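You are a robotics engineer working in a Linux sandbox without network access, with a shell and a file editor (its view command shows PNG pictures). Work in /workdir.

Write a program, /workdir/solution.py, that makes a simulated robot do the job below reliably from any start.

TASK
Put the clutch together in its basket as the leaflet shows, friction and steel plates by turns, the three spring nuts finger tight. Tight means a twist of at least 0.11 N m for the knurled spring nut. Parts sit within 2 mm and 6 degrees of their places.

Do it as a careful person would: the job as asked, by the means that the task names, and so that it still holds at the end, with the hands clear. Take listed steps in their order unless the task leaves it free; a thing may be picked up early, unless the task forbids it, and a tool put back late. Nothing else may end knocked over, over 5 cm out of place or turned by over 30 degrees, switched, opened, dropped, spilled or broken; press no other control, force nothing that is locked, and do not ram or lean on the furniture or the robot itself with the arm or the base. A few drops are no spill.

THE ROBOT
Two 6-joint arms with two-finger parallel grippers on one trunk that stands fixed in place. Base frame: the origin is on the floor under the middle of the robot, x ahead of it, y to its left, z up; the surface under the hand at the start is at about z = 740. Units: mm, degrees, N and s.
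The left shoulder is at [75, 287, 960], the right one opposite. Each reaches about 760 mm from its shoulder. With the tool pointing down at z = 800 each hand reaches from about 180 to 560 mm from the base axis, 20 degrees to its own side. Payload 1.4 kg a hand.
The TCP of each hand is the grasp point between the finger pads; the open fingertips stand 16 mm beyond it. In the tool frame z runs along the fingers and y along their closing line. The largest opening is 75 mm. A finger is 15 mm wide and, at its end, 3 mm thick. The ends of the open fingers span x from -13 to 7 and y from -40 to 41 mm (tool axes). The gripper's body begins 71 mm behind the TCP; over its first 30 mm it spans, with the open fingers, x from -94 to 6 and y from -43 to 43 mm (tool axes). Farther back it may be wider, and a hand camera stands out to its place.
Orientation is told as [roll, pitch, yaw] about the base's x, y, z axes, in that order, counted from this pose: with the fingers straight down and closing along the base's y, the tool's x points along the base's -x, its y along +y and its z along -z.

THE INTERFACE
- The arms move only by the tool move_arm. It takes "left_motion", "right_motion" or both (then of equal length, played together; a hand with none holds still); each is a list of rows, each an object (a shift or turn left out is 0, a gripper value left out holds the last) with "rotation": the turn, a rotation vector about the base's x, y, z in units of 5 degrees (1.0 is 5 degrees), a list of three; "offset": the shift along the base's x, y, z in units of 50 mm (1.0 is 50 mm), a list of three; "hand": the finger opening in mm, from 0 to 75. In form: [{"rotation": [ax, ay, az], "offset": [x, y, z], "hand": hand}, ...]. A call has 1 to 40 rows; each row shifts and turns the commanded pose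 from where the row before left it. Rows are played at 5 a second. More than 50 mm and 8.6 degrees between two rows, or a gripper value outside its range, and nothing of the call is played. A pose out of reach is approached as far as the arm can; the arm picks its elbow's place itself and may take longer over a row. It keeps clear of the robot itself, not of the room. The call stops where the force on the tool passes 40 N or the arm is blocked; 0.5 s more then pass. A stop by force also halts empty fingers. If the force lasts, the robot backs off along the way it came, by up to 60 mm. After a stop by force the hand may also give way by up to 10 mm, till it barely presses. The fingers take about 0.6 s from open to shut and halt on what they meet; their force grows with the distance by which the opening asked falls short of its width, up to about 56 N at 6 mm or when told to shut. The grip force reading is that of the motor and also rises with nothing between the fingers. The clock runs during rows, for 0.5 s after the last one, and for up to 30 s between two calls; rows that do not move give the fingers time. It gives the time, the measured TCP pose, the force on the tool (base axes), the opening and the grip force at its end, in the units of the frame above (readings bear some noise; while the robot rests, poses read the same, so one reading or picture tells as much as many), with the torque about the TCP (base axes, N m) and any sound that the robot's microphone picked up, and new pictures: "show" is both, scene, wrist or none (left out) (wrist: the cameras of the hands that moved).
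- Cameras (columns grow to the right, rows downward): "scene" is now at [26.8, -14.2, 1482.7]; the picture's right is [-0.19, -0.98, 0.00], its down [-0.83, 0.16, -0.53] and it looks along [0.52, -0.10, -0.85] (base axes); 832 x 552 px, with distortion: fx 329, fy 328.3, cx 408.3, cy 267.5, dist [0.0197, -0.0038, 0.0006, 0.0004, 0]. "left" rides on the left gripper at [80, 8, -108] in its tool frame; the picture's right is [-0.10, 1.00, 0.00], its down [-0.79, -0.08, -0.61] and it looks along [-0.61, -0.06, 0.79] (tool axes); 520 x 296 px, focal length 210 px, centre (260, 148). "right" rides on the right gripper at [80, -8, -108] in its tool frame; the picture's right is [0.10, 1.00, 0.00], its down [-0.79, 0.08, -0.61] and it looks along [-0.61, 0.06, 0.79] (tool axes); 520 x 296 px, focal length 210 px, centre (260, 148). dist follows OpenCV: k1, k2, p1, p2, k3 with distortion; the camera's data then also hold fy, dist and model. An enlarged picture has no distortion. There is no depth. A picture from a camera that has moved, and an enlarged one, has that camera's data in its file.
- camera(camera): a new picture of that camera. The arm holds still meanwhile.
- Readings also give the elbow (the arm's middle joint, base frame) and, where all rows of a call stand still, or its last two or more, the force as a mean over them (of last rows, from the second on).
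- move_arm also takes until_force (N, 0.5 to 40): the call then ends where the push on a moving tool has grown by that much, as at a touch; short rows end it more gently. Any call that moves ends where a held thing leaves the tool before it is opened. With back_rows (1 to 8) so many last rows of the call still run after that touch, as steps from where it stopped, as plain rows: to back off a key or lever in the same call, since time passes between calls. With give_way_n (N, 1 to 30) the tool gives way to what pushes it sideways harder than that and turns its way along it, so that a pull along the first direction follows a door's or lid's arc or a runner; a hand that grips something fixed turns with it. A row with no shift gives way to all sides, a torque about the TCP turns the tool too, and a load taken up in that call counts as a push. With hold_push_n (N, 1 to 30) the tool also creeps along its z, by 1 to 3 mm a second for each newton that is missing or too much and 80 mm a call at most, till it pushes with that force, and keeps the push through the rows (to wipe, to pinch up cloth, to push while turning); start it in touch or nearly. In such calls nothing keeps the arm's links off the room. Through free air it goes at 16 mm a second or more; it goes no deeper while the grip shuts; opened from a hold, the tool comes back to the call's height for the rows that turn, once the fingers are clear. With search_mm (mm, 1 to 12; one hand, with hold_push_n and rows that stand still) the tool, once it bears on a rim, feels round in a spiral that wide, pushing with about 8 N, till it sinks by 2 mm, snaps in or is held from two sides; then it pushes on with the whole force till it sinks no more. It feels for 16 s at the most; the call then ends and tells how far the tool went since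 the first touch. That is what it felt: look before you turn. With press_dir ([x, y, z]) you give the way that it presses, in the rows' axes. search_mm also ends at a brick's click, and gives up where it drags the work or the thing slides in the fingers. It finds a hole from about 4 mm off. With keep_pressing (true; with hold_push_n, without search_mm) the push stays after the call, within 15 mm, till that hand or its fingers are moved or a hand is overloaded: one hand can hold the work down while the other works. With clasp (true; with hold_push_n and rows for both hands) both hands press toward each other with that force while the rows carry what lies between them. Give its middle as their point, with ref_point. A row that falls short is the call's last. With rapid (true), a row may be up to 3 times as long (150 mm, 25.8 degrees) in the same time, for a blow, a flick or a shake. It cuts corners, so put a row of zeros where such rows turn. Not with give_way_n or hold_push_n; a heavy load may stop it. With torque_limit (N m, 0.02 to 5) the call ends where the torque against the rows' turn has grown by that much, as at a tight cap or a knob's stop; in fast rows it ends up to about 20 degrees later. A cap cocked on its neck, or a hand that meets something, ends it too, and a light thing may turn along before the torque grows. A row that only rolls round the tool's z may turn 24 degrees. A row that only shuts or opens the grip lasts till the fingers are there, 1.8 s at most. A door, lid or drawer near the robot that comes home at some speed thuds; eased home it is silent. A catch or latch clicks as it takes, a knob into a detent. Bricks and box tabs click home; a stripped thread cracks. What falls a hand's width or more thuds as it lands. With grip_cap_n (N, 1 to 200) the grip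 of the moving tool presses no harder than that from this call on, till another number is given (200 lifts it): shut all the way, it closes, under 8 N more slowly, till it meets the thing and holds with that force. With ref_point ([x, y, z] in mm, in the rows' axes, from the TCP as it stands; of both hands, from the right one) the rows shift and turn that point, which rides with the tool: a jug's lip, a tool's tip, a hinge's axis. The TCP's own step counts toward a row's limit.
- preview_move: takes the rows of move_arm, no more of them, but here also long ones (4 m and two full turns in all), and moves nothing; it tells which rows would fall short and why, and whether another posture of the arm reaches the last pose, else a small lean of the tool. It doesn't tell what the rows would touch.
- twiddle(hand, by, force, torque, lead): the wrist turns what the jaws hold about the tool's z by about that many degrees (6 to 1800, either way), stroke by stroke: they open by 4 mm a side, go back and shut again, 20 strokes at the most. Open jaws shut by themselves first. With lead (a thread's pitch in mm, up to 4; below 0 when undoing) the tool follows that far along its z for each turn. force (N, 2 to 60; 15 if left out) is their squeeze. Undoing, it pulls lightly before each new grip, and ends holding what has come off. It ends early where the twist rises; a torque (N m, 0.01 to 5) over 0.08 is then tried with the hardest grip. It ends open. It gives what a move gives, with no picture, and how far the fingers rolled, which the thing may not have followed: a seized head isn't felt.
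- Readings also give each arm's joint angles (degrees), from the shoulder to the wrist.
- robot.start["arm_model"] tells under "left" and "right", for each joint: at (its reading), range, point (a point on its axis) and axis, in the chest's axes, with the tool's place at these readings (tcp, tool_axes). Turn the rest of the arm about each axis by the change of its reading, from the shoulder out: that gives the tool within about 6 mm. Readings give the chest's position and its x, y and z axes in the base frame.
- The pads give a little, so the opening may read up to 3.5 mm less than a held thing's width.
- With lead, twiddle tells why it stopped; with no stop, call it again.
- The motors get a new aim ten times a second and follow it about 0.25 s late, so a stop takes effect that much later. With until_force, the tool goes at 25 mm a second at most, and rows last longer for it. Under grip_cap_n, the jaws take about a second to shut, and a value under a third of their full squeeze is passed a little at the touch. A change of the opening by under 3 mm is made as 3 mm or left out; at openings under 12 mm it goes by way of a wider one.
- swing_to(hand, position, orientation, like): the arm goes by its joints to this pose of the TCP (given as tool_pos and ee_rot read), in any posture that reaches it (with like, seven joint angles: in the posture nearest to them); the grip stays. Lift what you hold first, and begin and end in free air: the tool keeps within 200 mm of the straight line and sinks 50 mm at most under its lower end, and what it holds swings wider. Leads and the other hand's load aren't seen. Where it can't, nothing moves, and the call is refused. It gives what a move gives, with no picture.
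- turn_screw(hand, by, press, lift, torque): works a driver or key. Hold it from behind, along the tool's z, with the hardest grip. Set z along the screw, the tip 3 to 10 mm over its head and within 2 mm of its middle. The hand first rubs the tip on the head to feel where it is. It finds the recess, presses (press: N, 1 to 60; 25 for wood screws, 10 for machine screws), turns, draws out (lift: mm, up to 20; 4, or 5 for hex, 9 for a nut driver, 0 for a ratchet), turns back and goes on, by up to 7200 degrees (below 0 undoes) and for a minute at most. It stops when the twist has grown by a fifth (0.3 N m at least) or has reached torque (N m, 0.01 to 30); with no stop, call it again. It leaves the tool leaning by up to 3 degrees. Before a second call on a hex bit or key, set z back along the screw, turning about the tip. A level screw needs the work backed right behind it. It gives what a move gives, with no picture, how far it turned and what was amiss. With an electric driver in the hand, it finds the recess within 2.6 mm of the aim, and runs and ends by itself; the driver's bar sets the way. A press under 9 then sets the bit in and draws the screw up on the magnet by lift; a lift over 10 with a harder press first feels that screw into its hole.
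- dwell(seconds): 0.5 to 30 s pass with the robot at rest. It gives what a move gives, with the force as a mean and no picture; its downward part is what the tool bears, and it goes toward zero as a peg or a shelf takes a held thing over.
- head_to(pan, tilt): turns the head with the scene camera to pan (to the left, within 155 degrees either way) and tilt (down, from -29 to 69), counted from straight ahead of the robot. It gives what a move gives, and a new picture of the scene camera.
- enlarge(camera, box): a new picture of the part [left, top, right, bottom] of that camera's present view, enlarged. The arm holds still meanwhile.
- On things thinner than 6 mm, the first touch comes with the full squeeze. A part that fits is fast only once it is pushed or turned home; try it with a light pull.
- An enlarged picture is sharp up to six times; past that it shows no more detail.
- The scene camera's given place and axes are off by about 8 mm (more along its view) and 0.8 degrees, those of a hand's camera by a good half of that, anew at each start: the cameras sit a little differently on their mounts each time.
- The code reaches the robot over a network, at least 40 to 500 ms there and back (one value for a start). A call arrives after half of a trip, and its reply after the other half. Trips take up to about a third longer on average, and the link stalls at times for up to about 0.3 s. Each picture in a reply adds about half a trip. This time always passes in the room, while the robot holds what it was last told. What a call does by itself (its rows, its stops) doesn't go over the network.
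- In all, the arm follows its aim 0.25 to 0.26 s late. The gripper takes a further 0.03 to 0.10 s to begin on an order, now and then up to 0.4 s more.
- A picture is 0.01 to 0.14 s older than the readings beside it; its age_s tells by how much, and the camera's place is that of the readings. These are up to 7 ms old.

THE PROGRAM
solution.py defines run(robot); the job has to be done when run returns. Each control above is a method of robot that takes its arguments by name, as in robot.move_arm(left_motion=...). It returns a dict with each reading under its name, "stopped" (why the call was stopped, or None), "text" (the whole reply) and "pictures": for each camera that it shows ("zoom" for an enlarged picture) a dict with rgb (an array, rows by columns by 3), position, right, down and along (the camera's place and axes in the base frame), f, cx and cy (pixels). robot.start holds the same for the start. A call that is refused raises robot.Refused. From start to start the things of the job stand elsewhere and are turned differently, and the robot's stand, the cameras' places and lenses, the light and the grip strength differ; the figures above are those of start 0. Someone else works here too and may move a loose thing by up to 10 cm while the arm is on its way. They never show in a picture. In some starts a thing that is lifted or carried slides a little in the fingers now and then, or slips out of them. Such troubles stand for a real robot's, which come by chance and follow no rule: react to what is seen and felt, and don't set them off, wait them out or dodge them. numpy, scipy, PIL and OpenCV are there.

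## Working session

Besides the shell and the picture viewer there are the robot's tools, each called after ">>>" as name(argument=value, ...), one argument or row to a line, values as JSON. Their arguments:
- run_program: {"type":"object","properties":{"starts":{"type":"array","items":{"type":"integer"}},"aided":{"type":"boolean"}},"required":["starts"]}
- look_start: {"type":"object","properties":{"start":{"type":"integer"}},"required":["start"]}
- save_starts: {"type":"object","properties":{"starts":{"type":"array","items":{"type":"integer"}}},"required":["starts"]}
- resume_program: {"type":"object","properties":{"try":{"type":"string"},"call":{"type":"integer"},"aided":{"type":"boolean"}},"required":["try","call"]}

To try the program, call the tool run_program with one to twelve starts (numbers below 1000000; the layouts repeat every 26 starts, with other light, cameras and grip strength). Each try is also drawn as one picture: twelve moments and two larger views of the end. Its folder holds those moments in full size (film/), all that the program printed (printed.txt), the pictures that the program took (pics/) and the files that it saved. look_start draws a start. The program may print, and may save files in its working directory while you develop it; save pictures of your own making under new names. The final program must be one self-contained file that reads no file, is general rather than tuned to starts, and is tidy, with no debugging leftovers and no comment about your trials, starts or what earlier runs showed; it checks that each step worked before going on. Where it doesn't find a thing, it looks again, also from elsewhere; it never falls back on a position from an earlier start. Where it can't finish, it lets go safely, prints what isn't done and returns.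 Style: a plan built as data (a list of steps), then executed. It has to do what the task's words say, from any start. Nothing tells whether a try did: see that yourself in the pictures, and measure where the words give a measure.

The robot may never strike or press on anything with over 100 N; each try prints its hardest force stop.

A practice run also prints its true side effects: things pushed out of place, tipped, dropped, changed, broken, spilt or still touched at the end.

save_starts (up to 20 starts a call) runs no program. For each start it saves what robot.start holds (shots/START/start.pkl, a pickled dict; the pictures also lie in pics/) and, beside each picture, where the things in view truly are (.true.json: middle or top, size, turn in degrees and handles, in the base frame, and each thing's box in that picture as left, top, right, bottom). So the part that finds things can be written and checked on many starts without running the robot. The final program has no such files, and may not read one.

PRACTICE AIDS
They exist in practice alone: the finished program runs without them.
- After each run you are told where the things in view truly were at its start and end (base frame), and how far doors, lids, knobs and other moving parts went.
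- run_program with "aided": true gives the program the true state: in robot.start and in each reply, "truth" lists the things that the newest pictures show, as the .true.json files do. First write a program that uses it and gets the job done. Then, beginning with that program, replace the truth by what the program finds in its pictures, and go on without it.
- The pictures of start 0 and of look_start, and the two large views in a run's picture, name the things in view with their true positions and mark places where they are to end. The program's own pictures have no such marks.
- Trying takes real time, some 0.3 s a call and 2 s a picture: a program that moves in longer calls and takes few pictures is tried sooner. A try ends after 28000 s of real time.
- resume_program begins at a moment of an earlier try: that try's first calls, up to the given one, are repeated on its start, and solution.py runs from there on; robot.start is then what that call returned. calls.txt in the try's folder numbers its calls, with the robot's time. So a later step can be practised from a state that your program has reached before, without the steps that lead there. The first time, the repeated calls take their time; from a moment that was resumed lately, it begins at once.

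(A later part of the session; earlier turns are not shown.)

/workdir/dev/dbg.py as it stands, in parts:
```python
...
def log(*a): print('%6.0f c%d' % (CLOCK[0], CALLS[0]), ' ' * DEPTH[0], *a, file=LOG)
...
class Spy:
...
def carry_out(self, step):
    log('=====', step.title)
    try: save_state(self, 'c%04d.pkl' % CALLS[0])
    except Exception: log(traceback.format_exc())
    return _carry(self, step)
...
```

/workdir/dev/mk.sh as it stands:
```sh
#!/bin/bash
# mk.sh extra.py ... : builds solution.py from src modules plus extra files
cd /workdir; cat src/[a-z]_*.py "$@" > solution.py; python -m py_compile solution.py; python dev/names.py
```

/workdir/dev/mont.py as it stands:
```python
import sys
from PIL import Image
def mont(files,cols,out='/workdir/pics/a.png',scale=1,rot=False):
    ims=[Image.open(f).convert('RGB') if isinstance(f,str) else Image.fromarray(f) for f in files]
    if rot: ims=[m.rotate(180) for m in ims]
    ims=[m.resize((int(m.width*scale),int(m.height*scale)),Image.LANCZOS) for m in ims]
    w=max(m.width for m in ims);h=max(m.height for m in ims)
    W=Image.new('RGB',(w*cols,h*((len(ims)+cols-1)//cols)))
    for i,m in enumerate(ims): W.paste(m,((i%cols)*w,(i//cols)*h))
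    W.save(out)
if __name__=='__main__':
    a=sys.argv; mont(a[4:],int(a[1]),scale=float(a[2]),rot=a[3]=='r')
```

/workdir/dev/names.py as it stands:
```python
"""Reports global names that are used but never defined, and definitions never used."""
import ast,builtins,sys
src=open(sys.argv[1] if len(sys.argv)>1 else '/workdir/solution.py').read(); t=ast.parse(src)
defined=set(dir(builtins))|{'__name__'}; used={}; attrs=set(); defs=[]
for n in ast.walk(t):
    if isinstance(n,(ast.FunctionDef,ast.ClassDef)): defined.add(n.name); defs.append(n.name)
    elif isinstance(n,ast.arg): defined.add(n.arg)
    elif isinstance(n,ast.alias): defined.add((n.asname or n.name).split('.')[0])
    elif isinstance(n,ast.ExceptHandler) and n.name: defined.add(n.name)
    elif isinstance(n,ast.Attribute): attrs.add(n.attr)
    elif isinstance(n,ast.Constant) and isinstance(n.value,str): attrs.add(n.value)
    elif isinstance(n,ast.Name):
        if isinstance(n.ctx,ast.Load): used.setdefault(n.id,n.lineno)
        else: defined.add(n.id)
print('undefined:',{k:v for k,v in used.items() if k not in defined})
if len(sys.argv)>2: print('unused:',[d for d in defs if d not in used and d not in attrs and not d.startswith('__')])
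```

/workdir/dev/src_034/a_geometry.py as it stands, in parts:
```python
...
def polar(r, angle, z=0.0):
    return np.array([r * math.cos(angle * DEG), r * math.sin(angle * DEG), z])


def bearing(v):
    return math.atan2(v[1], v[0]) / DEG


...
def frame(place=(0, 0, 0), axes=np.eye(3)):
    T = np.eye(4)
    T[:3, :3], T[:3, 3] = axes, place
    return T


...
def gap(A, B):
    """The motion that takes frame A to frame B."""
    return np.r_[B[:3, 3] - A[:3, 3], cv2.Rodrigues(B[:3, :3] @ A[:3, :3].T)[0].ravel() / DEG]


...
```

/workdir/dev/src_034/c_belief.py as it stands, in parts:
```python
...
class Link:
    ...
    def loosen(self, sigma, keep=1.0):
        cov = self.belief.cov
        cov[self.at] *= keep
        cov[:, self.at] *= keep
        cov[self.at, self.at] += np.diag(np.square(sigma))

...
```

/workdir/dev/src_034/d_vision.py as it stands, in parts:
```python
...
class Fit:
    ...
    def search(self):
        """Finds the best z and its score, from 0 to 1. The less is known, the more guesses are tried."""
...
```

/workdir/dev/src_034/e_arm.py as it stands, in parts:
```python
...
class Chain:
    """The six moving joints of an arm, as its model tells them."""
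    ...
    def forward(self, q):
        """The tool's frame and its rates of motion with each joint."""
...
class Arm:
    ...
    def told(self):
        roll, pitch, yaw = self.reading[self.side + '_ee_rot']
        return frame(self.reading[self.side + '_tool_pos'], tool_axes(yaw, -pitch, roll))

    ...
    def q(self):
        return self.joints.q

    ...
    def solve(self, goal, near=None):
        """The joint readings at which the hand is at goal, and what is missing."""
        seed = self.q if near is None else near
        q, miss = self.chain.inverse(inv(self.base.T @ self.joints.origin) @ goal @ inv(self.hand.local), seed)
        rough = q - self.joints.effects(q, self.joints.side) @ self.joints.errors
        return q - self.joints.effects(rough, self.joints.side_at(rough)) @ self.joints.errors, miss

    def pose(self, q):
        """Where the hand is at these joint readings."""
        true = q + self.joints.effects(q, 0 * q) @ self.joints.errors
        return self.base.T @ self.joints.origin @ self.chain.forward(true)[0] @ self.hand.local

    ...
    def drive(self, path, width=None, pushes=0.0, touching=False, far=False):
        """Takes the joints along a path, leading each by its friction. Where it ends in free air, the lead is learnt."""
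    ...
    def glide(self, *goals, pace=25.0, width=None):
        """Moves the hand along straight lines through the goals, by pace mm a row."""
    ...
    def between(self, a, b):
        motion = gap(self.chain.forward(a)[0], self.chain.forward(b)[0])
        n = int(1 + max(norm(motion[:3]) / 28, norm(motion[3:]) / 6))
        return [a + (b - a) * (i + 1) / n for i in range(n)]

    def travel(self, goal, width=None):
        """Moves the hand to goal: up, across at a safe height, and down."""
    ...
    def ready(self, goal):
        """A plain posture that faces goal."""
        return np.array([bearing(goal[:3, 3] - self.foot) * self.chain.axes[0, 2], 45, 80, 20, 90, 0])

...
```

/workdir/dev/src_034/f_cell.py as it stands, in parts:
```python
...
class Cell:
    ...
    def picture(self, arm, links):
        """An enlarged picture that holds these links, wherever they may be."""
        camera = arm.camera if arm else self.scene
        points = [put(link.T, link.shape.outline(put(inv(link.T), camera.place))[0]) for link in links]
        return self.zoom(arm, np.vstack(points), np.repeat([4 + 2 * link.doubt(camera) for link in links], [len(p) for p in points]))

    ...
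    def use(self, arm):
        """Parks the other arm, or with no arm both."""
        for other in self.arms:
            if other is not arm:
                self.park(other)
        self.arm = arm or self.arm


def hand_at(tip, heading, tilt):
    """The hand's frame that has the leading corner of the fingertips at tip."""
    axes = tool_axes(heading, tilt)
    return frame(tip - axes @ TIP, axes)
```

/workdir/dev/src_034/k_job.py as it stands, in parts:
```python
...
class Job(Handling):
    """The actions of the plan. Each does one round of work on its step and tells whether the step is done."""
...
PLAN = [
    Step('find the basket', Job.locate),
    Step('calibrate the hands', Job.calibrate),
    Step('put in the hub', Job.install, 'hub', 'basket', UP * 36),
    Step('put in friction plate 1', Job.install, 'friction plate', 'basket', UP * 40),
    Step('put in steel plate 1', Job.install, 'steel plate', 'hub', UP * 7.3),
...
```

View /workdir/pics/a.png

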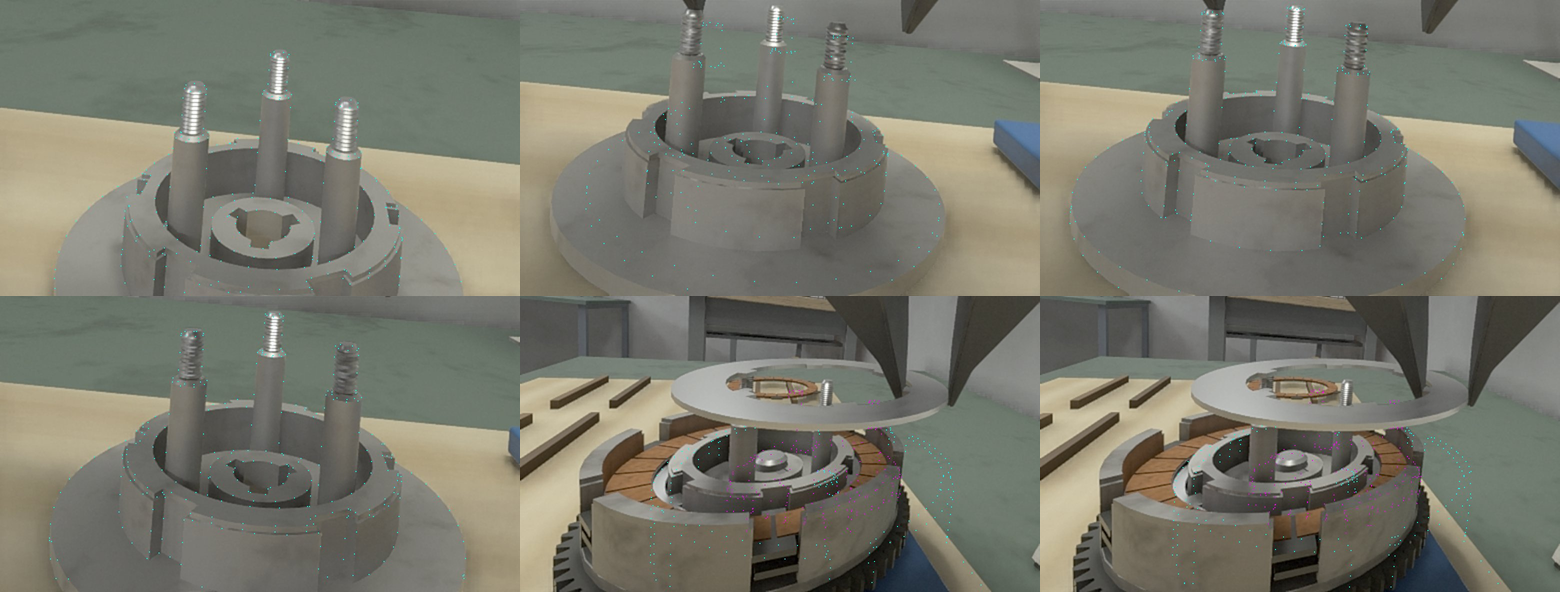

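```bash
cd /workdir && cat > dev/v5.py <<'E'
import glob,re,sys,numpy as np
rows=[]
for r in sorted(sum([glob.glob(f'/workdir/runs/{a}_start*') for a in sys.argv[1:]],[])):
    res={}
    for l in open(r+'/res.txt'):
        w=l.split(); res[int(w[0])]=(w[1],np.array(w[3:9],float),np.array(w[15:21],float))
    keys=np.array(sorted(res))
    for l in open(r+'/log.txt'):
        m=re.search(r' c(\d+) +fit (\d+) z (\S+) \S+ (basket|hub|steel plate|friction plate|pressure plate) (\S+) n\d+ \[(.*?)\]',l)
        if m and float(m[5])>0.4 and int(m[1])>50:
            v=np.array(m[6].split(),float); k=keys[keys<=int(m[1])][-1]
            if np.linalg.norm(v[:3])>7 and int(m[1])-k<=3 and float(m[3])>2.5: print(r[-11:],m[1],m[3],m[4],m[5],v,res[k][0],res[k][1].round(0),res[k][2].round(0))
E
python dev/v5.py 030 032 034 | cut -c1-190; grep -E 'set_in right' runs/034_start36/log.txt | head -5; awk '$3>5 && $2=="r" && $1>100 && $1<360' runs/034_start36/res.txt | cut -d' ' -f1-9
```

```text
032_start10 53 3.2 hub 0.46 [  6.8   3.3 -12.2  -0.2   0.5   0. ] r [ 37.  77.  31.  29. 118.  27.] [ -1.  13. -16.   3.  -0.  -0.]
032_start10 223 3.9 steel plate 0.71 [-0.  -7.7  0.6 -0.  -0.2  0.2] r [ 11.  48.  70.  34.  53. -32.] [-3. -5.  9. -3. -1. -3.]
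032_start10 284 6.1 basket 0.55 [15.8  9.5  2.6 -0.5  1.  -0.5] r [ 10.  71.  29.  48.  57. -38.] [ 10.  21. -55.  43. -32. -41.]
032_start10 417 5.2 basket 0.59 [ 5.2  2.3 -4.3  0.1  0.4  0.3] r [19. 58. 42. 48. 92.  6.] [ 33.  25. -62.  24. -25. -45.]
032_start10 451 5.9 pressure plate 0.60 [  0.5 -11.5   2.9   0.5  -1.2   0.5] r [20. 41. 76. 32. 91.  6.] [  1. -17.  32. -15.   0.   1.]
032_start10 855 5.0 basket 0.61 [ 12.    1.6 -10.5  -0.4   0.7  -0.1] r [17. 69. 23. 67. 90.  7.] [  18.   54. -110.   57.    1.    4.]
032_start11 583 3.7 basket 0.56 [-4.5 -6.7 -3.4  0.8 -0.2 -0.5] l [ 14.  45.  65.  33.  64. -36.] [ -5. -24.  44. -19.  -3.  -4.]
032_start12 140 5.2 basket 0.42 [ 4.4  9.8  3.5 -0.9  0.2  0.6] l [ 26.  58.  49.  47.  70. -30.] [-1. -9. 19. -9. -1. -1.]
032_start12 140 3.0 basket 0.43 [ 4.4  9.9  3.5 -1.   0.2  0.6] l [ 26.  58.  49.  47.  70. -30.] [-1. -9. 19. -9. -1. -1.]
032_start12 298 4.7 steel plate 0.72 [-0.3 -9.1 -0.4  0.2  0.2  2.7] r [ 25.  43.  83.  15.  58. -20.] [-1. -4.  6. -3. -1. -1.]
032_start26 90 3.1 friction plate 0.61 [ 4.7  3.6  6.2 -0.2 -0.1  0.3] l [ -1.  27. 120. -17.  87.  -1.] [-31. -24.  58. -44.  19.  22.]
032_start27 135 4.0 friction plate 0.59 [-0.9 -7.8  1.7 -0.   0.2  0. ] l [ 29.  57.  54.  33.  72. -25.] [-1. -1.  3. -1. -1. -0.]
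032_start27 204 3.9 friction plate 0.62 [-1.  -7.4  1.9 -0.   0.   0.1] l [ 29.  58.  52.  35.  73. -23.] [-0. -2.  4. -2. -0. -0.]
032_start27 472 4.1 basket 0.62 [ 5.   6.3  4.1 -0.6  0.1  0.8] l [ 18.  45.  71.  22.  65. -26.] [ -4. -22.  41. -17.  -3.  -3.]
032_start30 104 3.5 hub 0.53 [ 0.1 -6.9  1.4 -0.3  0.2  0. ] r [ 28.  27. 100.  13. 108.  26.] [ 2. -6.  9. -3.  1.  2.]
032_start30 265 3.9 steel plate 0.79 [ 1.8 -7.4  0.2  0.2  0.1  0.1] r [ 11.  37.  90.  11.  62. -39.] [-2. -3.  5. -1. -2. -2.]
032_start30 322 5.7 friction plate 0.64 [ -1.  -11.4   1.   -0.    0.2   0. ] l [ 39.  50.  70.  14.  75. -14.] [-0. -4.  7. -3. -0. -0.]
032_start32 323 3.8 friction plate 0.59 [-1.1 -7.3  0.8 -0.1  0.1 -0.1] l [ 37.  61.  49.  31. 123.  21.] [ 1. -4.  8. -4.  0.  1.]
/032_start7 691 6.5 basket 0.51 [ -8.  -13.6  -6.    2.   -0.5  -1. ] l [ 19.  43.  67.  39.  70. -29.] [ -5. -25.  46. -20.  -2.  -4.]
/032_start8 93 5.6 basket 0.52 [  2.8 -11.4  -5.5   1.2   0.    0.5] l [ 35.  52.  55.  39. 110.  33.] [  3. -17.  31. -14.   2.   2.]
/032_start8 135 3.9 hub 0.63 [-0.3 -7.5  0.7 -0.1 -0.   0.1] l [ 35.  51.  61.  32. 110.  30.] [  2. -11.  20.  -9.   1.   2.]
/032_start8 371 5.7 basket 0.44 [ 2.3 12.8 14.1 -2.3  1.3  0.4] l [ 24.  60.  40.  31.  74. -13.] [-14.  21. -61.  39. -10. -11.]
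/032_start8 374 3.6 basket 0.69 [-1.3 -8.1 -8.1  1.2 -0.5  0.4] l [ 24.  61.  46.  25.  74. -12.] [-0.  1.  6. -7. -0.  1.]
/032_start9 138 3.9 friction plate 0.56 [ 0.6 -7.1  3.1  0.  -0.1 -0. ] r [ 21.  50.  60.  44.  73. -37.] [-1. -4.  6. -3. -0. -1.]
/032_start9 180 4.0 steel plate 0.72 [-0.1 -7.8  0.4  0.2  0.   0. ] r [ 12.  41.  82.  21.  51. -35.] [-2. -5.  7. -1. -1. -3.]
/032_start9 213 3.3 basket 0.53 [-1.3 -9.7 -2.3  0.7  0.  -0.3] l [ 36.  74.  31.  29.  71. -15.] [-0. -0. -1. -1. -0.  1.]
/032_start9 231 3.2 basket 0.54 [-3.2 -6.3 -2.1  0.7 -0.1 -0.3] l [ 34.  52.  61.  19.  68. -15.] [ -2. -21.  40. -19.  -1.  -1.]
/032_start9 360 7.2 basket 0.58 [-6.6  5.6  3.9 -0.4 -0.4 -0.1] r [21. 59. 35. 52. 92.  2.] [ 42.  41. -90.  47.   6.  13.]
/032_start9 372 4.0 pressure plate 0.59 [ 0.5 -7.4  2.3  0.4 -0.4  0.3] r [21. 45. 64. 39. 92.  2.] [  1. -17.  30. -14.   0.   1.]
034_start33 97 3.5 basket 0.45 [ 1.8 -7.3 -4.   0.9 -0.1  0.3] l [ 34.  52.  56.  39. 107.  29.] [  2. -19.  35. -16.   1.   2.]
034_start33 98 6.6 hub 0.46 [-2.3  9.5  0.4 -0.4 -0.8  0. ] l [ 34.  52.  56.  39. 107.  29.] [  2. -19.  35. -16.   1.   2.]
034_start33 185 4.0 steel plate 0.72 [-0.2 -7.7  0.1  0.  -0.5  0.1] r [ 23.  55.  59.  31.  59. -23.] [-2. -7. 12. -5. -1. -2.]
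034_start33 360 8.0 pressure plate 0.60 [  1.5 -15.9   0.2   0.3   0.1   0.3] r [ 19.  49.  67.  23.  60. -30.] [ -3. -11.  20.  -8.  -2.  -3.]
034_start34 438 4.0 pressure plate 0.61 [ 0.4 -7.7  1.1  0.4  0.2 -0.1] r [31. 46. 69. 28. 99. 15.] [  2. -20.  39. -18.   1.   1.]
034_start35 142 3.8 friction plate 0.55 [ 0.4 -7.4  1.5  0.1  0.4 -0.2] r [ 18.  41.  82.  20.  65. -32.] [-1. -3.  4. -1. -1. -1.]
034_start35 290 3.8 steel plate 0.76 [ 1.7 -7.2  0.2  0.2 -0.   0. ] r [ 10.  48.  71.  18.  60. -44.] [-2. -4.  7. -2. -1. -2.]
034_start35 396 3.7 friction plate 0.60 [ 0.5 -7.3  1.4 -0.1 -0.5  0.2] r [ 19.  39.  86.  12. 102.  12.] [ 1. -4.  6. -3.  1.  0.]
034_start35 417 6.7 basket 0.55 [-5.6  5.9  4.1 -0.5 -0.3 -0.1] r [21. 59. 37. 52. 92.  3.] [ 42.  41. -89.  46.   6.  14.]
034_start36 54 3.5 hub 0.46 [  7.6   6.5 -11.4  -0.4   0.4   0.2] r [ 37.  77.  31.  29. 118.  27.] [ -2.  14. -18.   4.  -0.  -1.]
034_start36 92 2.8 hub 0.46 [ 6.3  5.8 -8.  -0.5  0.3  0.2] r [ 37.  74.  35.  27. 118.  27.] [ -2.  11. -12.   1.  -1.  -1.]
034_start36 247 2.9 friction plate 0.47 [ 2.6 10.  -6.8  0.4  0.6  0.4] l [ 28.  18. 139. -26. 109.  19.] [ 29.  34.  33. -99.  21.  20.]
034_start36 356 6.5 basket 0.43 [18.7 10.8  2.7 -0.7  1.   0.3] r [ 10.  73.  25.  51.  57. -40.] [ 10.  23. -58.  45. -32. -42.]
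034_start36 379 5.9 steel plate 0.58 [-1.7 -7.9  1.8 -0.8  0.  -4.2] r [  9.  59.  46.  44.  58. -49.] [ -3. -10.  18.  -7.  -1.  -3.]
034_start36 503 4.1 steel plate 0.62 [-0.3 -7.1  2.5  1.4  1.8  3.2] r [14. 48. 66. 35. 86. -2.] [-0. -8. 14. -6. -0. -0.]
034_start36 603 3.7 friction plate 0.60 [-3.5  5.   3.6  0.   0.4 -0.1] l [ 27.  15. 137. -17. 107.  20.] [ 28.  30.  31. -90.  19.  20.]
034_start36 693 6.4 basket 0.56 [ 6.9  2.9 -3.5 -0.   0.6  0.3] r [19. 59. 41. 49. 91.  5.] [ 33.  25. -62.  24. -26. -46.]
034_start37 188 3.9 steel plate 0.68 [-0.1 -7.7  0.9  0.1  0.   0.1] r [ 29.  56.  56.  27.  62. -19.] [-1. -9. 17. -8. -1. -1.]
034_start38 761 3.3 basket 0.51 [ 3.3  6.3  2.4 -0.5  0.1  0.4] l [ 26.  40.  73.  39.  74. -24.] [ -4. -22.  41. -18.  -2.  -3.]
034_start52 73 3.7 basket 0.61 [ 4.7  5.1  3.7 -0.7  0.1  0.3] l [ 31.  58.  45.  35.  69. -21.] [ 10.   6. -24.  16. -38. -48.]
034_start53 96 3.9 hub 0.53 [-0.5 -7.6 -0.  -0.2  0.1  0.1] l [ 36.  52.  62.  27. 116.  26.] [ 2. -8. 14. -6.  1.  1.]
034_start54 384 6.1 pressure plate 0.56 [  0.6 -11.6   2.5   0.5  -0.8   0.4] r [33. 41. 75. 31. 98. 21.] [  2. -12.  22. -10.   1.   2.]
034_start55 263 3.9 friction plate 0.62 [-1.  -7.4  1.8 -0.2  0.   0.1] l [ 43.  48.  72.  20.  77. -14.] [-0. -2.  3. -1. -0. -0.]
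034_start57 248 3.7 steel plate 0.76 [ 1.6 -7.1  0.6  0.   0.5  0.1] r [ 21.  51.  66.  25.  66. -33.] [-2. -6. 10. -4. -1. -1.]
034_start57 451 3.9 basket 0.55 [ 9.6  4.9 -4.5 -0.3  0.4 -0.2] r [ 27.  65.  26.  65.  82. -15.] [ 22.  39. -88.  49. -10. -20.]
   175 c105  set_in right grip [. . .]
   218 c141  set_in right grip [. . .]
   323 c216  set_in right grip [. .]
   442 c305  set_in right grip [. .]
   511 c352  set_in right grip [. .]
101 r 6 37.78 76.35 38.61 21.45 118.37 26.78
106 r 11 23.92 42.35 84.54 5.72 109.07 17.65
117 r 30 23.59 48.04 86.25 -0.66 108.06 17.33
120 r 30 23.61 48.91 86.89 -2.62 108.44 17.39
125 r 6 23.58 44.03 84.42 4.56 108.57 17.32
129 r 10 44.51 36.24 102.08 9.55 118.83 37.08
142 r 13 17.31 47.5 76.49 15.82 103.54 13.73
158 r 30 17.21 51.16 77.98 10.7 102.86 12.76
161 r 30 17.38 51.57 77.09 11.76 102.49 11.34
164 r 30 17.61 51.83 76.93 12.2 103.48 11.77
167 r 30 16.71 51.39 77.84 11.53 100.99 13.38
170 r 30 16.67 51.66 77.12 12.35 100.81 13.58
173 r 30 16.27 51.61 76.93 12.8 99.58 13.93
192 r 30 15.81 51.34 76.52 12.35 98.03 12.23
195 r 30 17.02 51.47 77.4 12.19 101.78 13.83
198 r 30 15.78 51.68 78.05 11.23 98.24 14.72
203 r 6 15.56 47.49 74.34 18.87 98.82 14.42
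207 r 12 -8.0 44.56 90.61 3.6 83.54 -3.03
217 r 16 14.36 52.49 66.5 30.33 56.01 -31.36
230 r 30 13.68 57.79 62.98 31.54 52.68 -30.56
233 r 30 13.73 57.98 62.49 32.55 52.2 -31.74
239 r 6 13.85 55.22 57.78 39.5 51.64 -31.69
243 r 19 -27.76 -2.59 92.31 80.31 89.33 3.57
292 r 18 -0.59 43.51 91.37 3.51 88.48 2.46
306 r 16 9.74 74.86 21.0 52.83 56.43 -39.4
311 r 16 0.21 53.6 80.74 6.65 90.56 1.31
316 r 14 0.01 55.6 81.68 2.71 90.74 1.6
319 r 6 0.04 49.95 80.74 8.81 90.78 1.61
320 r 19 -27.71 -2.86 93.32 79.53 90.33 4.1
333 r 18 -0.75 43.35 91.62 3.25 88.88 1.89
353 r 16 9.73 73.12 24.81 51.06 56.51 -39.7
357 r 6 11.41 70.97 32.05 48.32 56.6 -45.53
```

```bash
cd /workdir && cat > dev/y7.py <<'E'

def run(robot):
    job = Job(Spy(robot))
    for s in PLAN[:2]: job.carry_out(s)
    arm = job.arms[1]
    a, b = np.array([14.36,50.49,66.5,32.33,56.01,-31.36]), np.array([9.73,71.12,24.81,53.06,56.51,-39.7])
    job.use(arm); arm.travel(arm.pose(a))
    print('model', robot.start['arm_model']['right'])
    print('errors', arm.joints.errors)
    for t in (0, .2, .4, .6, .8, 1, .6, 0):
        arm.drive(arm.between(arm.q, a + t * (b - a)))
        cov = job.belief.cov.copy()
        arm.hand.loosen([8]*3+[1]*3)
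        fit = job.fit(job.picture(arm, [job.basket]), [job.basket])
        job.belief.cov = cov
        true_cam = job.basket.T @ inv(fit.frame(0))
        true_hand = true_cam @ inv(arm.camera.local)
        read = np.array(arm.reading['right_joint angles'])
        print(t, '%.2f' % fit.score, 'err', gap(arm.hand.T, true_hand).round(1), 'q', arm.q.round(1), 'read', read, 'told-fk', gap(arm.chain.forward(read[Chain.USED])[0], arm.told()).round(1), 'true-told', gap(arm.told(), true_hand).round(1))
E
dev/mk.sh dev/dbg.py dev/y7.py
```

```text
undefined: {}
```

>>> run_program(
  starts=[36],
)

```text
start 36: the program ran to its end; ended at 57 s after 50 calls; force stops 0; side effects: none; picture: runs/035_start36/film.png
truly, at the start (base frame, mm): clutch hub middle [630.0, 55.0, 775.0], turned -90.0 degrees; friction plate middle [630.0, 205.0, 760.0], turned -90.0 degrees; steel clutch plate middle [630.0, -255.0, 759.0], turned -90.0 degrees; friction plate middle [465.0, 205.0, 760.0], turned -90.0 degrees; steel clutch plate middle [630.0, -405.0, 759.0], turned -90.0 degrees; friction plate middle [465.0, 55.0, 760.0], turned -90.0 degrees; pressure plate middle [462.0, -450.0, 759.0], turned -172.0 degrees; clutch spring middle [534.0, -198.0, 759.0], turned 14.0 degrees; clutch spring middle [527.0, -273.0, 759.0], turned 148.0 degrees; clutch spring middle [539.0, -323.0, 759.0], turned -90.0 degrees; knurled spring nut middle [493.0, -141.0, 755.0], turned 76.0 degrees; knurled spring nut middle [410.0, -222.0, 755.0], turned 100.0 degrees; knurled spring nut middle [382.0, -301.0, 755.0], turned -62.0 degrees; clutch parts board middle [545.0, -100.0, 749.0], turned -90.0 degrees; clutch basket middle [615.0, -100.0, 778.0], turned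 -90.0 degrees
truly, at the end (base frame, mm): clutch hub middle [630.0, 55.0, 775.0], turned -90.0 degrees; friction plate middle [630.0, 205.0, 760.0], turned -90.0 degrees; steel clutch plate middle [630.0, -255.0, 759.0], turned -90.0 degrees; friction plate middle [465.0, 205.0, 760.0], turned -90.0 degrees; steel clutch plate middle [630.0, -405.0, 759.0], turned -90.0 degrees; friction plate middle [465.0, 55.0, 760.0], turned -90.0 degrees; pressure plate middle [462.0, -450.0, 759.0], turned -172.0 degrees; clutch spring middle [534.0, -198.0, 759.0], turned 14.0 degrees; clutch spring middle [527.0, -273.0, 759.0], turned 148.0 degrees; clutch spring middle [539.0, -323.0, 759.0], turned -90.0 degrees; knurled spring nut middle [493.0, -141.0, 755.0], turned 76.0 degrees; knurled spring nut middle [410.0, -222.0, 755.0], turned 100.0 degrees; knurled spring nut middle [382.0, -301.0, 755.0], turned -62.0 degrees; clutch basket middle [615.0, -100.0, 778.0], turned -90.0 degrees; clutch parts board middle [545.0, -100.0, 749.0], turned -90.0 degrees; leaflet middle [848.0, -348.0, 873.0], turned -90.0 degrees
32, -47.46], 'range': [[-148.0, 173.0], [-88.0, 118.0], [0.0, 0.0], [2.0, 175.0], [-88.0, 88.0], [2.0, 178.0], [-118.0, 118.0]], 'point': [[60.0, -300.0, -40.9], [73.4, -314.8, 0.0], [73.4, -314.8, 0.0], [84.3, -326.8, 263.5], [253.4, -513.9, 259.0], [280.3, -543.7, 185.3], [253.9, -514.7, 149.7]], 'axis': [[0.0, 0.0, 1.0], [0.7418, 0.6707, 0.0], [0.0, 0.0, 0.0], [0.7418, 0.6707, 0.0], [0.7418, 0.6707, 0.0], [-0.6706, 0.7417, -0.0082], [0.0014, -0.0098, -1.0]], 'slides': [False, False, False, False, False, False, False], 'tcp': [210.1, -515.7, 18.6], 'tool_axes': [[-1.0, 0.0073, -0.0015], [0.0074, 0.9999, -0.0098], [0.0014, -0.0098, -1.0]]}
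errors [-0.13  0.14 -1.04 -3.75  0.79 -3.    0.   -0.1  -0.03 -0.   -0.01  0.   -0.12  0.    0.02  0.   -0.08 -0.08]
0 0.54 err [-0.7 -0.3 -0.4 -0.1  0.3 -0.1] q [ 14.4  50.5  66.5  32.3  55.9 -31.6] read [ 14.4  50.5   0.   66.5  32.3  56.  -31.6] told-fk [-0.  -0.1 -0.3  0.1  0.1  0. ] true-told [ 9.8  2.2  6.5 -0.7 -6.   1.5]
0.2 0.53 err [ 1.5 -1.8 -1.8 -0.2  0.4 -0.2] q [ 13.5  54.8  57.4  37.3  56.2 -32.7] read [ 13.5  54.9   0.   57.3  37.4  56.1 -32.8] told-fk [-0.2  0.3 -0.1 -0.  -0.  -0. ] true-told [11.6  0.6  5.3 -0.8 -5.9  1.4]
0.4 0.54 err [ 5.4 -3.7 -4.  -0.3  0.5 -0.5] q [ 12.4  58.9  49.3  41.1  56.2 -34.8] read [ 12.3  58.8   0.   49.4  41.   56.2 -34.8] told-fk [-0.5  0.8 -0.3 -0.   0.1  0.1] true-told [15.2 -1.7  3.3 -1.  -5.8  1.2]
0.6 0.56 err [ 8.7 -6.4 -5.8 -0.3  0.7 -0.7] q [ 11.4  62.7  41.9  44.7  56.2 -36.5] read [ 11.4  62.6   0.   42.1  44.6  56.3 -36.5] told-fk [-0.   0.6  0.1  0.  -0.   0.1] true-told [18.3 -4.7  1.6 -1.1 -5.5  0.9]
0.8 0.58 err [11.7 -8.1 -6.9 -0.2  0.8 -1. ] q [ 10.6  66.1  35.2  47.8  56.3 -37.8] read [ 10.6  66.    0.   35.3  47.8  56.3 -37.7] told-fk [ 0.   0.2 -0.5 -0.  -0.   0.1] true-told [21.1 -6.7  0.5 -1.2 -5.4  0.7]
1 0.59 err [ 16.9 -11.   -9.1  -0.3   0.9  -1.1] q [  9.7  72.8  21.8  55.   56.3 -39.7] read [  9.7  72.3   0.   22.8  54.5  56.3 -39.7] told-fk [ 0.3 -0.  -0.1 -0.   0.  -0. ] true-told [ 25.8 -10.   -1.7  -1.3  -5.2   0.6]
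0.6 0.56 err [ 8.3 -5.7 -5.9 -0.2  0.8 -0.7] q [ 11.5  63.4  42.   44.4  56.2 -36.4] read [ 11.4  63.4   0.   42.   44.5  56.2 -36.4] told-fk [ 0.1  0.6  0.3 -0.  -0.1  0. ] true-told [18.7 -6.6  1.  -1.1 -5.5  0.9]
0 0.55 err [-1.8  2.1 -0.6 -0.2  0.4  0.1] q [ 14.2  49.9  67.   31.7  55.6 -31.4] read [ 14.2  49.9   0.   67.1  31.7  55.7 -31.4] told-fk [ 0.4  0.2  0.5  0.1 -0.1  0.1] true-told [ 9.5  2.3  6.5 -0.8 -6.   1.5]
```

```bash
cd /workdir && ls runs/035_start36/f*.jpg | tail -8 | xargs python dev/mont.py 3 0.5 8; cat > dev/y7.py <<'E'

def run(robot):
    job = Job(Spy(robot))
    for s in PLAN[:2]: job.carry_out(s)
    arm = job.arms[1]
    a = np.array([13.36,48.49,62.5,36.33,62.01,-25.36])
    job.use(arm); T0 = arm.pose(a); arm.travel(T0)
    out = []
    for d in ([0,0,0],[25,0,0],[50,0,0],[75,0,0],[-25,0,0],[-50,0,0],[-75,0,0],[0,0,0],[0,30,0],[0,60,0],[0,-30,0],[0,-60,0],[0,0,0],[0,0,25],[0,0,50]):
        arm.glide(frame(d) @ T0, pace=10)
        cov = job.belief.cov.copy()
        arm.hand.loosen([8]*3+[2]*3)
        fit = job.fit(job.picture(arm, [job.basket]), [job.basket])
        job.belief.cov = cov
        true_cam = job.basket.T @ inv(fit.frame(0))
        print(d, '%.2f' % fit.score, 'cam err', gap(arm.camera.T, true_cam).round(1), 'q', arm.q.round(0), 'rel', fit.frame(0)[:3, 3].round(0))
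E
dev/mk.sh dev/dbg.py dev/y7.py
```

```text
undefined: {}
```

View /workdir/pics/a.png

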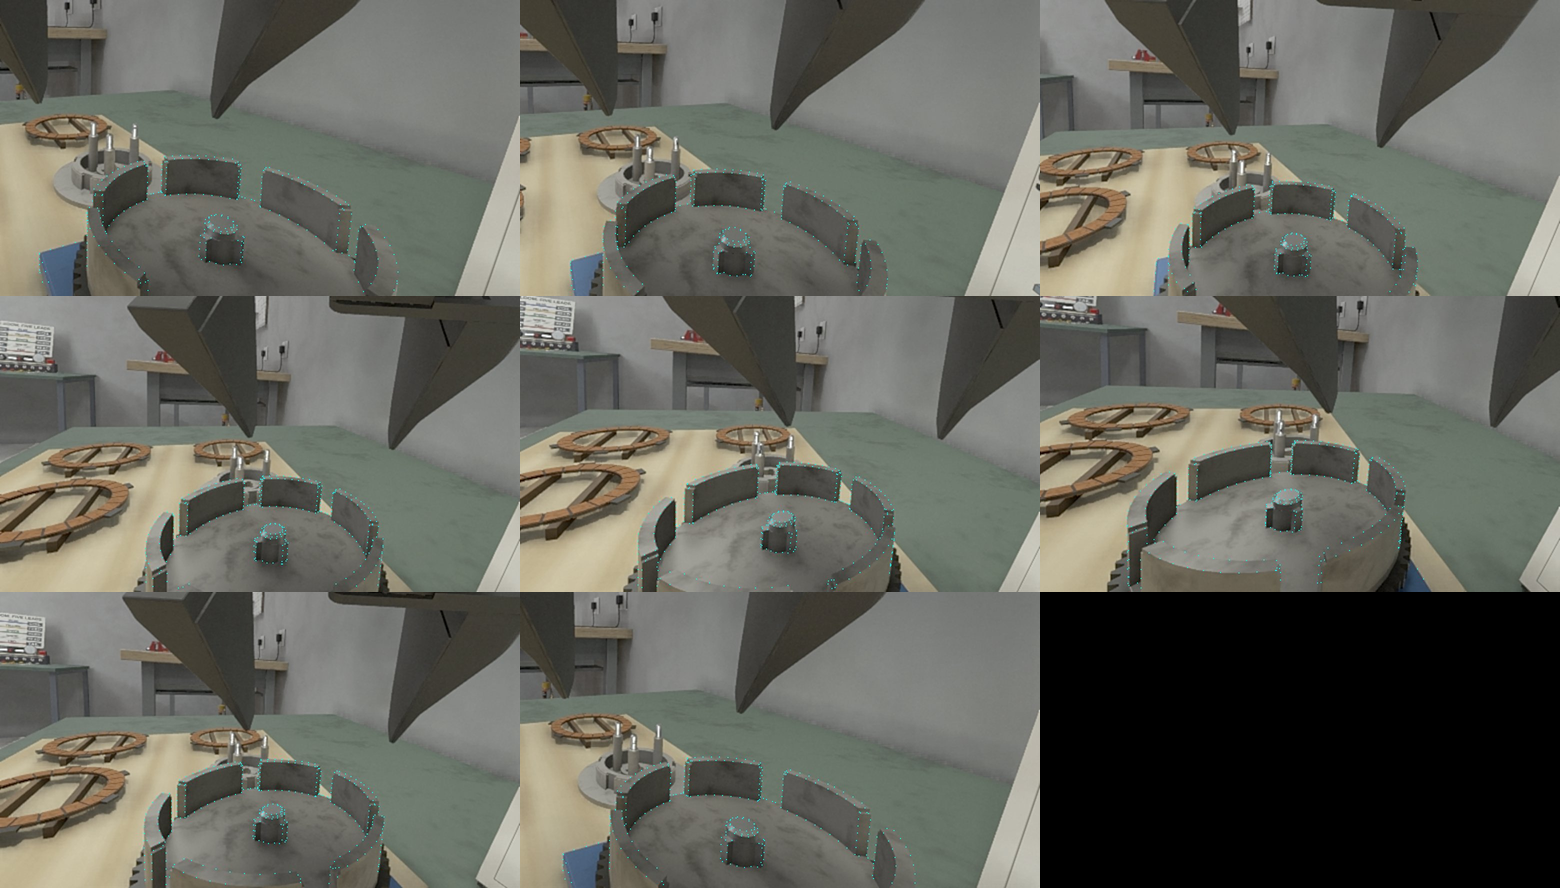

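>>> run_program(
  starts=[36],
)

```text
start 36: the program ran to its end; ended at 74 s after 64 calls; force stops 0; side effects: none; picture: runs/036_start36/film.png
truly, at the start (base frame, mm): clutch hub middle [630.0, 55.0, 775.0], turned -90.0 degrees; friction plate middle [630.0, 205.0, 760.0], turned -90.0 degrees; steel clutch plate middle [630.0, -255.0, 759.0], turned -90.0 degrees; friction plate middle [465.0, 205.0, 760.0], turned -90.0 degrees; steel clutch plate middle [630.0, -405.0, 759.0], turned -90.0 degrees; friction plate middle [465.0, 55.0, 760.0], turned -90.0 degrees; pressure plate middle [462.0, -450.0, 759.0], turned -172.0 degrees; clutch spring middle [534.0, -198.0, 759.0], turned 14.0 degrees; clutch spring middle [527.0, -273.0, 759.0], turned 148.0 degrees; clutch spring middle [539.0, -323.0, 759.0], turned -90.0 degrees; knurled spring nut middle [493.0, -141.0, 755.0], turned 76.0 degrees; knurled spring nut middle [410.0, -222.0, 755.0], turned 100.0 degrees; knurled spring nut middle [382.0, -301.0, 755.0], turned -62.0 degrees; clutch parts board middle [545.0, -100.0, 749.0], turned -90.0 degrees; clutch basket middle [615.0, -100.0, 778.0], turned -90.0 degrees
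truly, at the end (base frame, mm): clutch hub middle [630.0, 55.0, 775.0], turned -90.0 degrees; friction plate middle [630.0, 205.0, 760.0], turned -90.0 degrees; steel clutch plate middle [630.0, -255.0, 759.0], turned -90.0 degrees; friction plate middle [465.0, 205.0, 760.0], turned -90.0 degrees; steel clutch plate middle [630.0, -405.0, 759.0], turned -90.0 degrees; friction plate middle [465.0, 55.0, 760.0], turned -90.0 degrees; pressure plate middle [462.0, -450.0, 759.0], turned -172.0 degrees; clutch spring middle [534.0, -198.0, 759.0], turned 14.0 degrees; clutch spring middle [527.0, -273.0, 759.0], turned 148.0 degrees; clutch spring middle [539.0, -323.0, 759.0], turned -90.0 degrees; knurled spring nut middle [493.0, -141.0, 755.0], turned 76.0 degrees; knurled spring nut middle [410.0, -222.0, 755.0], turned 100.0 degrees; knurled spring nut middle [382.0, -301.0, 755.0], turned -62.0 degrees; clutch basket middle [615.0, -100.0, 778.0], turned -90.0 degrees; clutch parts board middle [545.0, -100.0, 749.0], turned -90.0 degrees; leaflet middle [848.0, -348.0, 873.0], turned -90.0 degrees
[0, 0, 0] 0.56 cam err [-0.8  0.3 -0.7 -0.   0.2 -0.2] q [ 13.  48.  63.  36.  62. -26.] rel [ -16. -146.  175.]
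[25, 0, 0] 0.58 cam err [ 5.  -2.9 -2.5 -0.2  0.4 -0.6] q [ 13.  57.  47.  44.  62. -26.] rel [   9. -145.  161.]
[50, 0, 0] 0.58 cam err [14.7 -9.1 -6.7 -0.4  0.9 -1.2] q [ 12.  68.  26.  53.  61. -26.] rel [  42. -141.  148.]
[75, 0, 0] 0.59 cam err [16.4 -9.5 -7.8 -0.2  1.1 -1.2] q [ 12.  72.  21.  51.  61. -25.] rel [  60. -134.  128.]
[-25, 0, 0] 0.57 cam err [-1.1 -0.3 -0.6 -0.1  0.3 -0.4] q [ 14.  42.  74.  31.  62. -25.] rel [ -35. -147.  191.]
[-50, 0, 0] 0.57 cam err [-1.3 -0.4 -0.9 -0.1  0.2 -0.3] q [ 15.  36.  84.  26.  62. -24.] rel [ -58. -145.  204.]
[-75, 0, 0] 0.58 cam err [-1.6 -0.7 -0.6 -0.1  0.2 -0.3] q [ 15.  31.  93.  23.  63. -23.] rel [ -78. -143.  220.]
[0, 0, 0] 0.56 cam err [-1.   0.2 -0.2 -0.   0.2 -0.2] q [ 13.  47.  65.  35.  62. -26.] rel [ -21. -144.  180.]
[0, 30, 0] 0.55 cam err [-1.2 -0.3 -0.1 -0.2  0.2 -0.3] q [ 17.  50.  61.  36.  64. -22.] rel [ -39. -145.  157.]
[0, 60, 0] 0.65 cam err [ 1.3 -0.8 -1.1 -0.4  0.4 -0.3] q [ 20.  53.  55.  38.  66. -20.] rel [ -49. -154.  129.]
[0, -30, 0] 0.56 cam err [-0.2  0.4 -0.5  0.   0.1 -0. ] q [ 10.  47.  65.  37.  60. -28.] rel [   2. -146.  200.]
[0, -60, 0] 0.57 cam err [-0.3  1.2 -0.5  0.1  0.2 -0.2] q [  7.  46.  66.  37.  58. -31.] rel [  16. -138.  222.]
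[0, 0, 0] 0.57 cam err [-1.2  0.1 -0.1 -0.1  0.3 -0.2] q [ 13.  48.  63.  36.  62. -25.] rel [ -19. -145.  178.]
[0, 0, 25] 0.64 cam err [-1.3  0.2 -0.5 -0.3  0.3 -0.4] q [ 13.  47.  59.  41.  62. -25.] rel [ -16. -172.  180.]
[0, 0, 50] 0.61 cam err [ 2.8 -0.1 -0.9 -0.3  0.5 -0.2] q [ 14.  48.  52.  47.  62. -25.] rel [ -14. -194.  182.]
```

```bash
cd /workdir && cat > dev/y7.py <<'E'

def run(robot):
    job = Job(Spy(robot))
    for s in PLAN[:2]: job.carry_out(s)
    arm = job.arms[1]
    a = np.array([13.36,48.49,62.5,36.33,62.01,-25.36])
    job.use(arm); T0 = arm.pose(a); arm.travel(T0)
    def show(d):
        cov = job.belief.cov.copy()
        arm.hand.loosen([8]*3+[2]*3); job.scene.loosen([5]*3+[1]*3)
        fit = job.fit(job.picture(arm, [job.basket]), [job.basket])
        sf = job.fit(job.picture(None, [job.basket]), [job.basket])
        job.belief.cov = cov
        true_cam = job.basket.T @ inv(fit.frame(0))
        print(d, '%.2f' % fit.score, 'cam err', gap(arm.camera.T, true_cam).round(1), 'q', arm.q.round(0), 'scene %.2f' % sf.score, (sf.basis[0] @ sf.z)[:2].round(1), arm.reading['chest position'], arm.reading['chest axes'][0], arm.reading['right_contact_force'], arm.reading['right_tool_pos'])
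    for d in ([0,0,0],[25,0,0],[50,0,0],[0,0,0],[0,0,90]):
        arm.glide(frame(d) @ T0, pace=10); show(d)
        if d[0] == 50: Image.fromarray(job.robot.camera(camera='scene')['pictures']['scene']['rgb']).save('s.png')
    for q in ([18,48,62,36,90,0],[18,56,44,62,90,0],[18,62,28,75,90,0],[18,50,30,84,90,0], [18,40,60,60,90,0]):
        arm.drive(arm.between(arm.q, np.array(q, float))); show('q')
E
dev/mk.sh dev/dbg.py dev/y7.py
```

```text
undefined: {}
```

>>> run_program(
  starts=[36],
)

```text
start 36: the program ran to its end; ended at 68 s after 65 calls; force stops 0; side effects: none; picture: runs/037_start36/film.png
truly, at the start (base frame, mm): clutch hub middle [630.0, 55.0, 775.0], turned -90.0 degrees; friction plate middle [630.0, 205.0, 760.0], turned -90.0 degrees; steel clutch plate middle [630.0, -255.0, 759.0], turned -90.0 degrees; friction plate middle [465.0, 205.0, 760.0], turned -90.0 degrees; steel clutch plate middle [630.0, -405.0, 759.0], turned -90.0 degrees; friction plate middle [465.0, 55.0, 760.0], turned -90.0 degrees; pressure plate middle [462.0, -450.0, 759.0], turned -172.0 degrees; clutch spring middle [534.0, -198.0, 759.0], turned 14.0 degrees; clutch spring middle [527.0, -273.0, 759.0], turned 148.0 degrees; clutch spring middle [539.0, -323.0, 759.0], turned -90.0 degrees; knurled spring nut middle [493.0, -141.0, 755.0], turned 76.0 degrees; knurled spring nut middle [410.0, -222.0, 755.0], turned 100.0 degrees; knurled spring nut middle [382.0, -301.0, 755.0], turned -62.0 degrees; clutch parts board middle [545.0, -100.0, 749.0], turned -90.0 degrees; clutch basket middle [615.0, -100.0, 778.0], turned -90.0 degrees
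truly, at the end (base frame, mm): clutch hub middle [630.0, 55.0, 775.0], turned -90.0 degrees; friction plate middle [630.0, 205.0, 760.0], turned -90.0 degrees; steel clutch plate middle [630.0, -255.0, 759.0], turned -90.0 degrees; friction plate middle [465.0, 205.0, 760.0], turned -90.0 degrees; steel clutch plate middle [630.0, -405.0, 759.0], turned -90.0 degrees; friction plate middle [465.0, 55.0, 760.0], turned -90.0 degrees; pressure plate middle [462.0, -450.0, 759.0], turned -172.0 degrees; clutch spring middle [534.0, -198.0, 759.0], turned 14.0 degrees; clutch spring middle [527.0, -273.0, 759.0], turned 148.0 degrees; clutch spring middle [539.0, -323.0, 759.0], turned -90.0 degrees; knurled spring nut middle [493.0, -141.0, 755.0], turned 76.0 degrees; knurled spring nut middle [410.0, -222.0, 755.0], turned 100.0 degrees; knurled spring nut middle [382.0, -301.0, 755.0], turned -62.0 degrees; clutch basket middle [615.0, -100.0, 778.0], turned -90.0 degrees; clutch parts board middle [545.0, -100.0, 749.0], turned -90.0 degrees; leaflet middle [848.0, -348.0, 873.0], turned -90.0 degrees
[0, 0, 0] 0.55 cam err [-0.9 -0.5  0.1 -0.   0.1 -0.1] q [ 13.  48.  63.  36.  62. -26.] scene 0.57 [0.  0.2] [0.0, -0.0, 960.1] [1.0, 0.0, 0.0] [-7.0, -1.2, 0.9] [588.3, -111.5, 887.9]
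[25, 0, 0] 0.58 cam err [ 4.6 -3.9 -3.  -0.3  0.4 -0.5] q [ 13.  57.  48.  43.  62. -26.] scene 0.59 [0.  0.1] [0.0, -0.0, 960.1] [1.0, 0.0, 0.0] [2.9, 0.6, 0.5] [614.8, -111.8, 889.1]
[50, 0, 0] 0.57 cam err [14.1 -9.7 -7.3 -0.3  0.9 -1.2] q [ 12.  69.  24.  54.  61. -26.] scene 0.61 [0.  0.1] [0.0, -0.0, 960.1] [1.0, 0.0, 0.0] [-13.2, -2.2, -1.2] [638.9, -111.6, 886.7]
[0, 0, 0] 0.57 cam err [-0.5 -1.  -0.3 -0.1  0.3 -0.2] q [ 13.  49.  63.  36.  61. -25.] scene 0.58 [0.  0.1] [0.0, -0.0, 960.1] [1.0, 0.0, 0.0] [3.8, 0.0, -0.7] [590.1, -111.0, 886.8]
[0, 0, 90] 0.00 cam err [0. 0. 0. 0. 0. 0.] q [ 14.  51.  38.  58.  62. -25.] scene 0.60 [0.  0.1] [0.0, -0.0, 960.1] [1.0, 0.0, 0.0] [4.3, 1.5, 2.1] [587.9, -106.3, 976.4]
q 0.58 cam err [-0.4 -0.3 -0.3  0.1  0.1 -0. ] q [18. 48. 61. 37. 90. -0.] scene 0.58 [0.  0.1] [0.0, -0.0, 960.1] [1.0, 0.0, 0.0] [9.1, 2.7, 1.2] [598.7, -126.1, 888.2]
q 0.52 cam err [ 5.7 -1.3 -2.7 -0.3  0.3 -0.2] q [18. 56. 44. 62. 90.  0.] scene 0.59 [0.  0.1] [0.0, -0.0, 960.1] [1.0, 0.0, 0.0] [5.9, 1.6, 1.0] [557.1, -138.0, 879.4]
q 0.52 cam err [13.5 -4.9 -4.6 -0.5  0.4 -0.9] q [18. 61. 29. 75. 90.  0.] scene 0.57 [0.  0.1] [0.0, -0.0, 960.1] [1.0, 0.0, 0.0] [-4.5, -0.4, -1.4] [551.9, -141.5, 902.5]
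q 0.55 cam err [15.2 -4.3 -3.3 -0.7  0.5 -1. ] q [18. 52. 27. 86. 90. -0.] scene 0.59 [0.  0.1] [0.0, -0.0, 960.1] [1.0, 0.0, 0.0] [10.4, 3.7, 2.6] [513.1, -153.2, 985.7]
q 0.53 cam err [ 1.4 -0.9 -0.4 -0.1 -0.  -0.4] q [18. 39. 60. 59. 90.  0.] scene 0.59 [0.1 0.2] [0.0, -0.0, 960.1] [1.0, 0.0, 0.0] [14.2, 3.7, 3.3] [520.3, -151.7, 940.5]
```

```bash
cd /workdir && cat > dev/y7.py <<'E'

def run(robot):
    job = Job(Spy(robot))
    for s in PLAN[:2]: job.carry_out(s)
    out = []
    for arm in job.arms:
        job.use(arm)
        b = bearing(job.basket.place - arm.foot)
        for swing, tilt in ((0, 12), (25, 25), (-25, 25)):
            for elbow in (75, 62, 56, 50, 44, 38, 32, 26):
                poses = [hand_at(job.basket.place + polar(-30, b + swing, 135) + polar(-d, b), b + swing, tilt) for d in range(-60, 300, 3)]
                sols = [arm.solve(T, arm.ready(T)) for T in poses]
                k = min(range(len(poses)), key=lambda i: abs(sols[i][0][2] - elbow) + 10 * sols[i][1])
                try:
                    if elbow == 75: arm.travel(poses[k])
                    else: arm.drive(arm.between(arm.q, sols[k][0]))
                except Mishap as e:
                    log(e); continue
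                cov = job.belief.cov.copy()
                arm.hand.loosen([8]*3+[1.5]*3)
                fit = job.fit(job.picture(arm, [job.basket]), [job.basket])
                job.belief.cov = cov
                true_hand = job.basket.T @ inv(fit.frame(0)) @ inv(arm.camera.local)
                out.append((arm.side, swing, arm.q, fit.score, gap(arm.hand.T, true_hand), gap(frame(arm.foot), arm.base.T), arm.joints.errors[:6], job.basket.T))
    pickle.dump(out, open('sweep.pkl', 'wb'))
E
dev/mk.sh dev/dbg.py dev/y7.py
```

```text
undefined: {}
```

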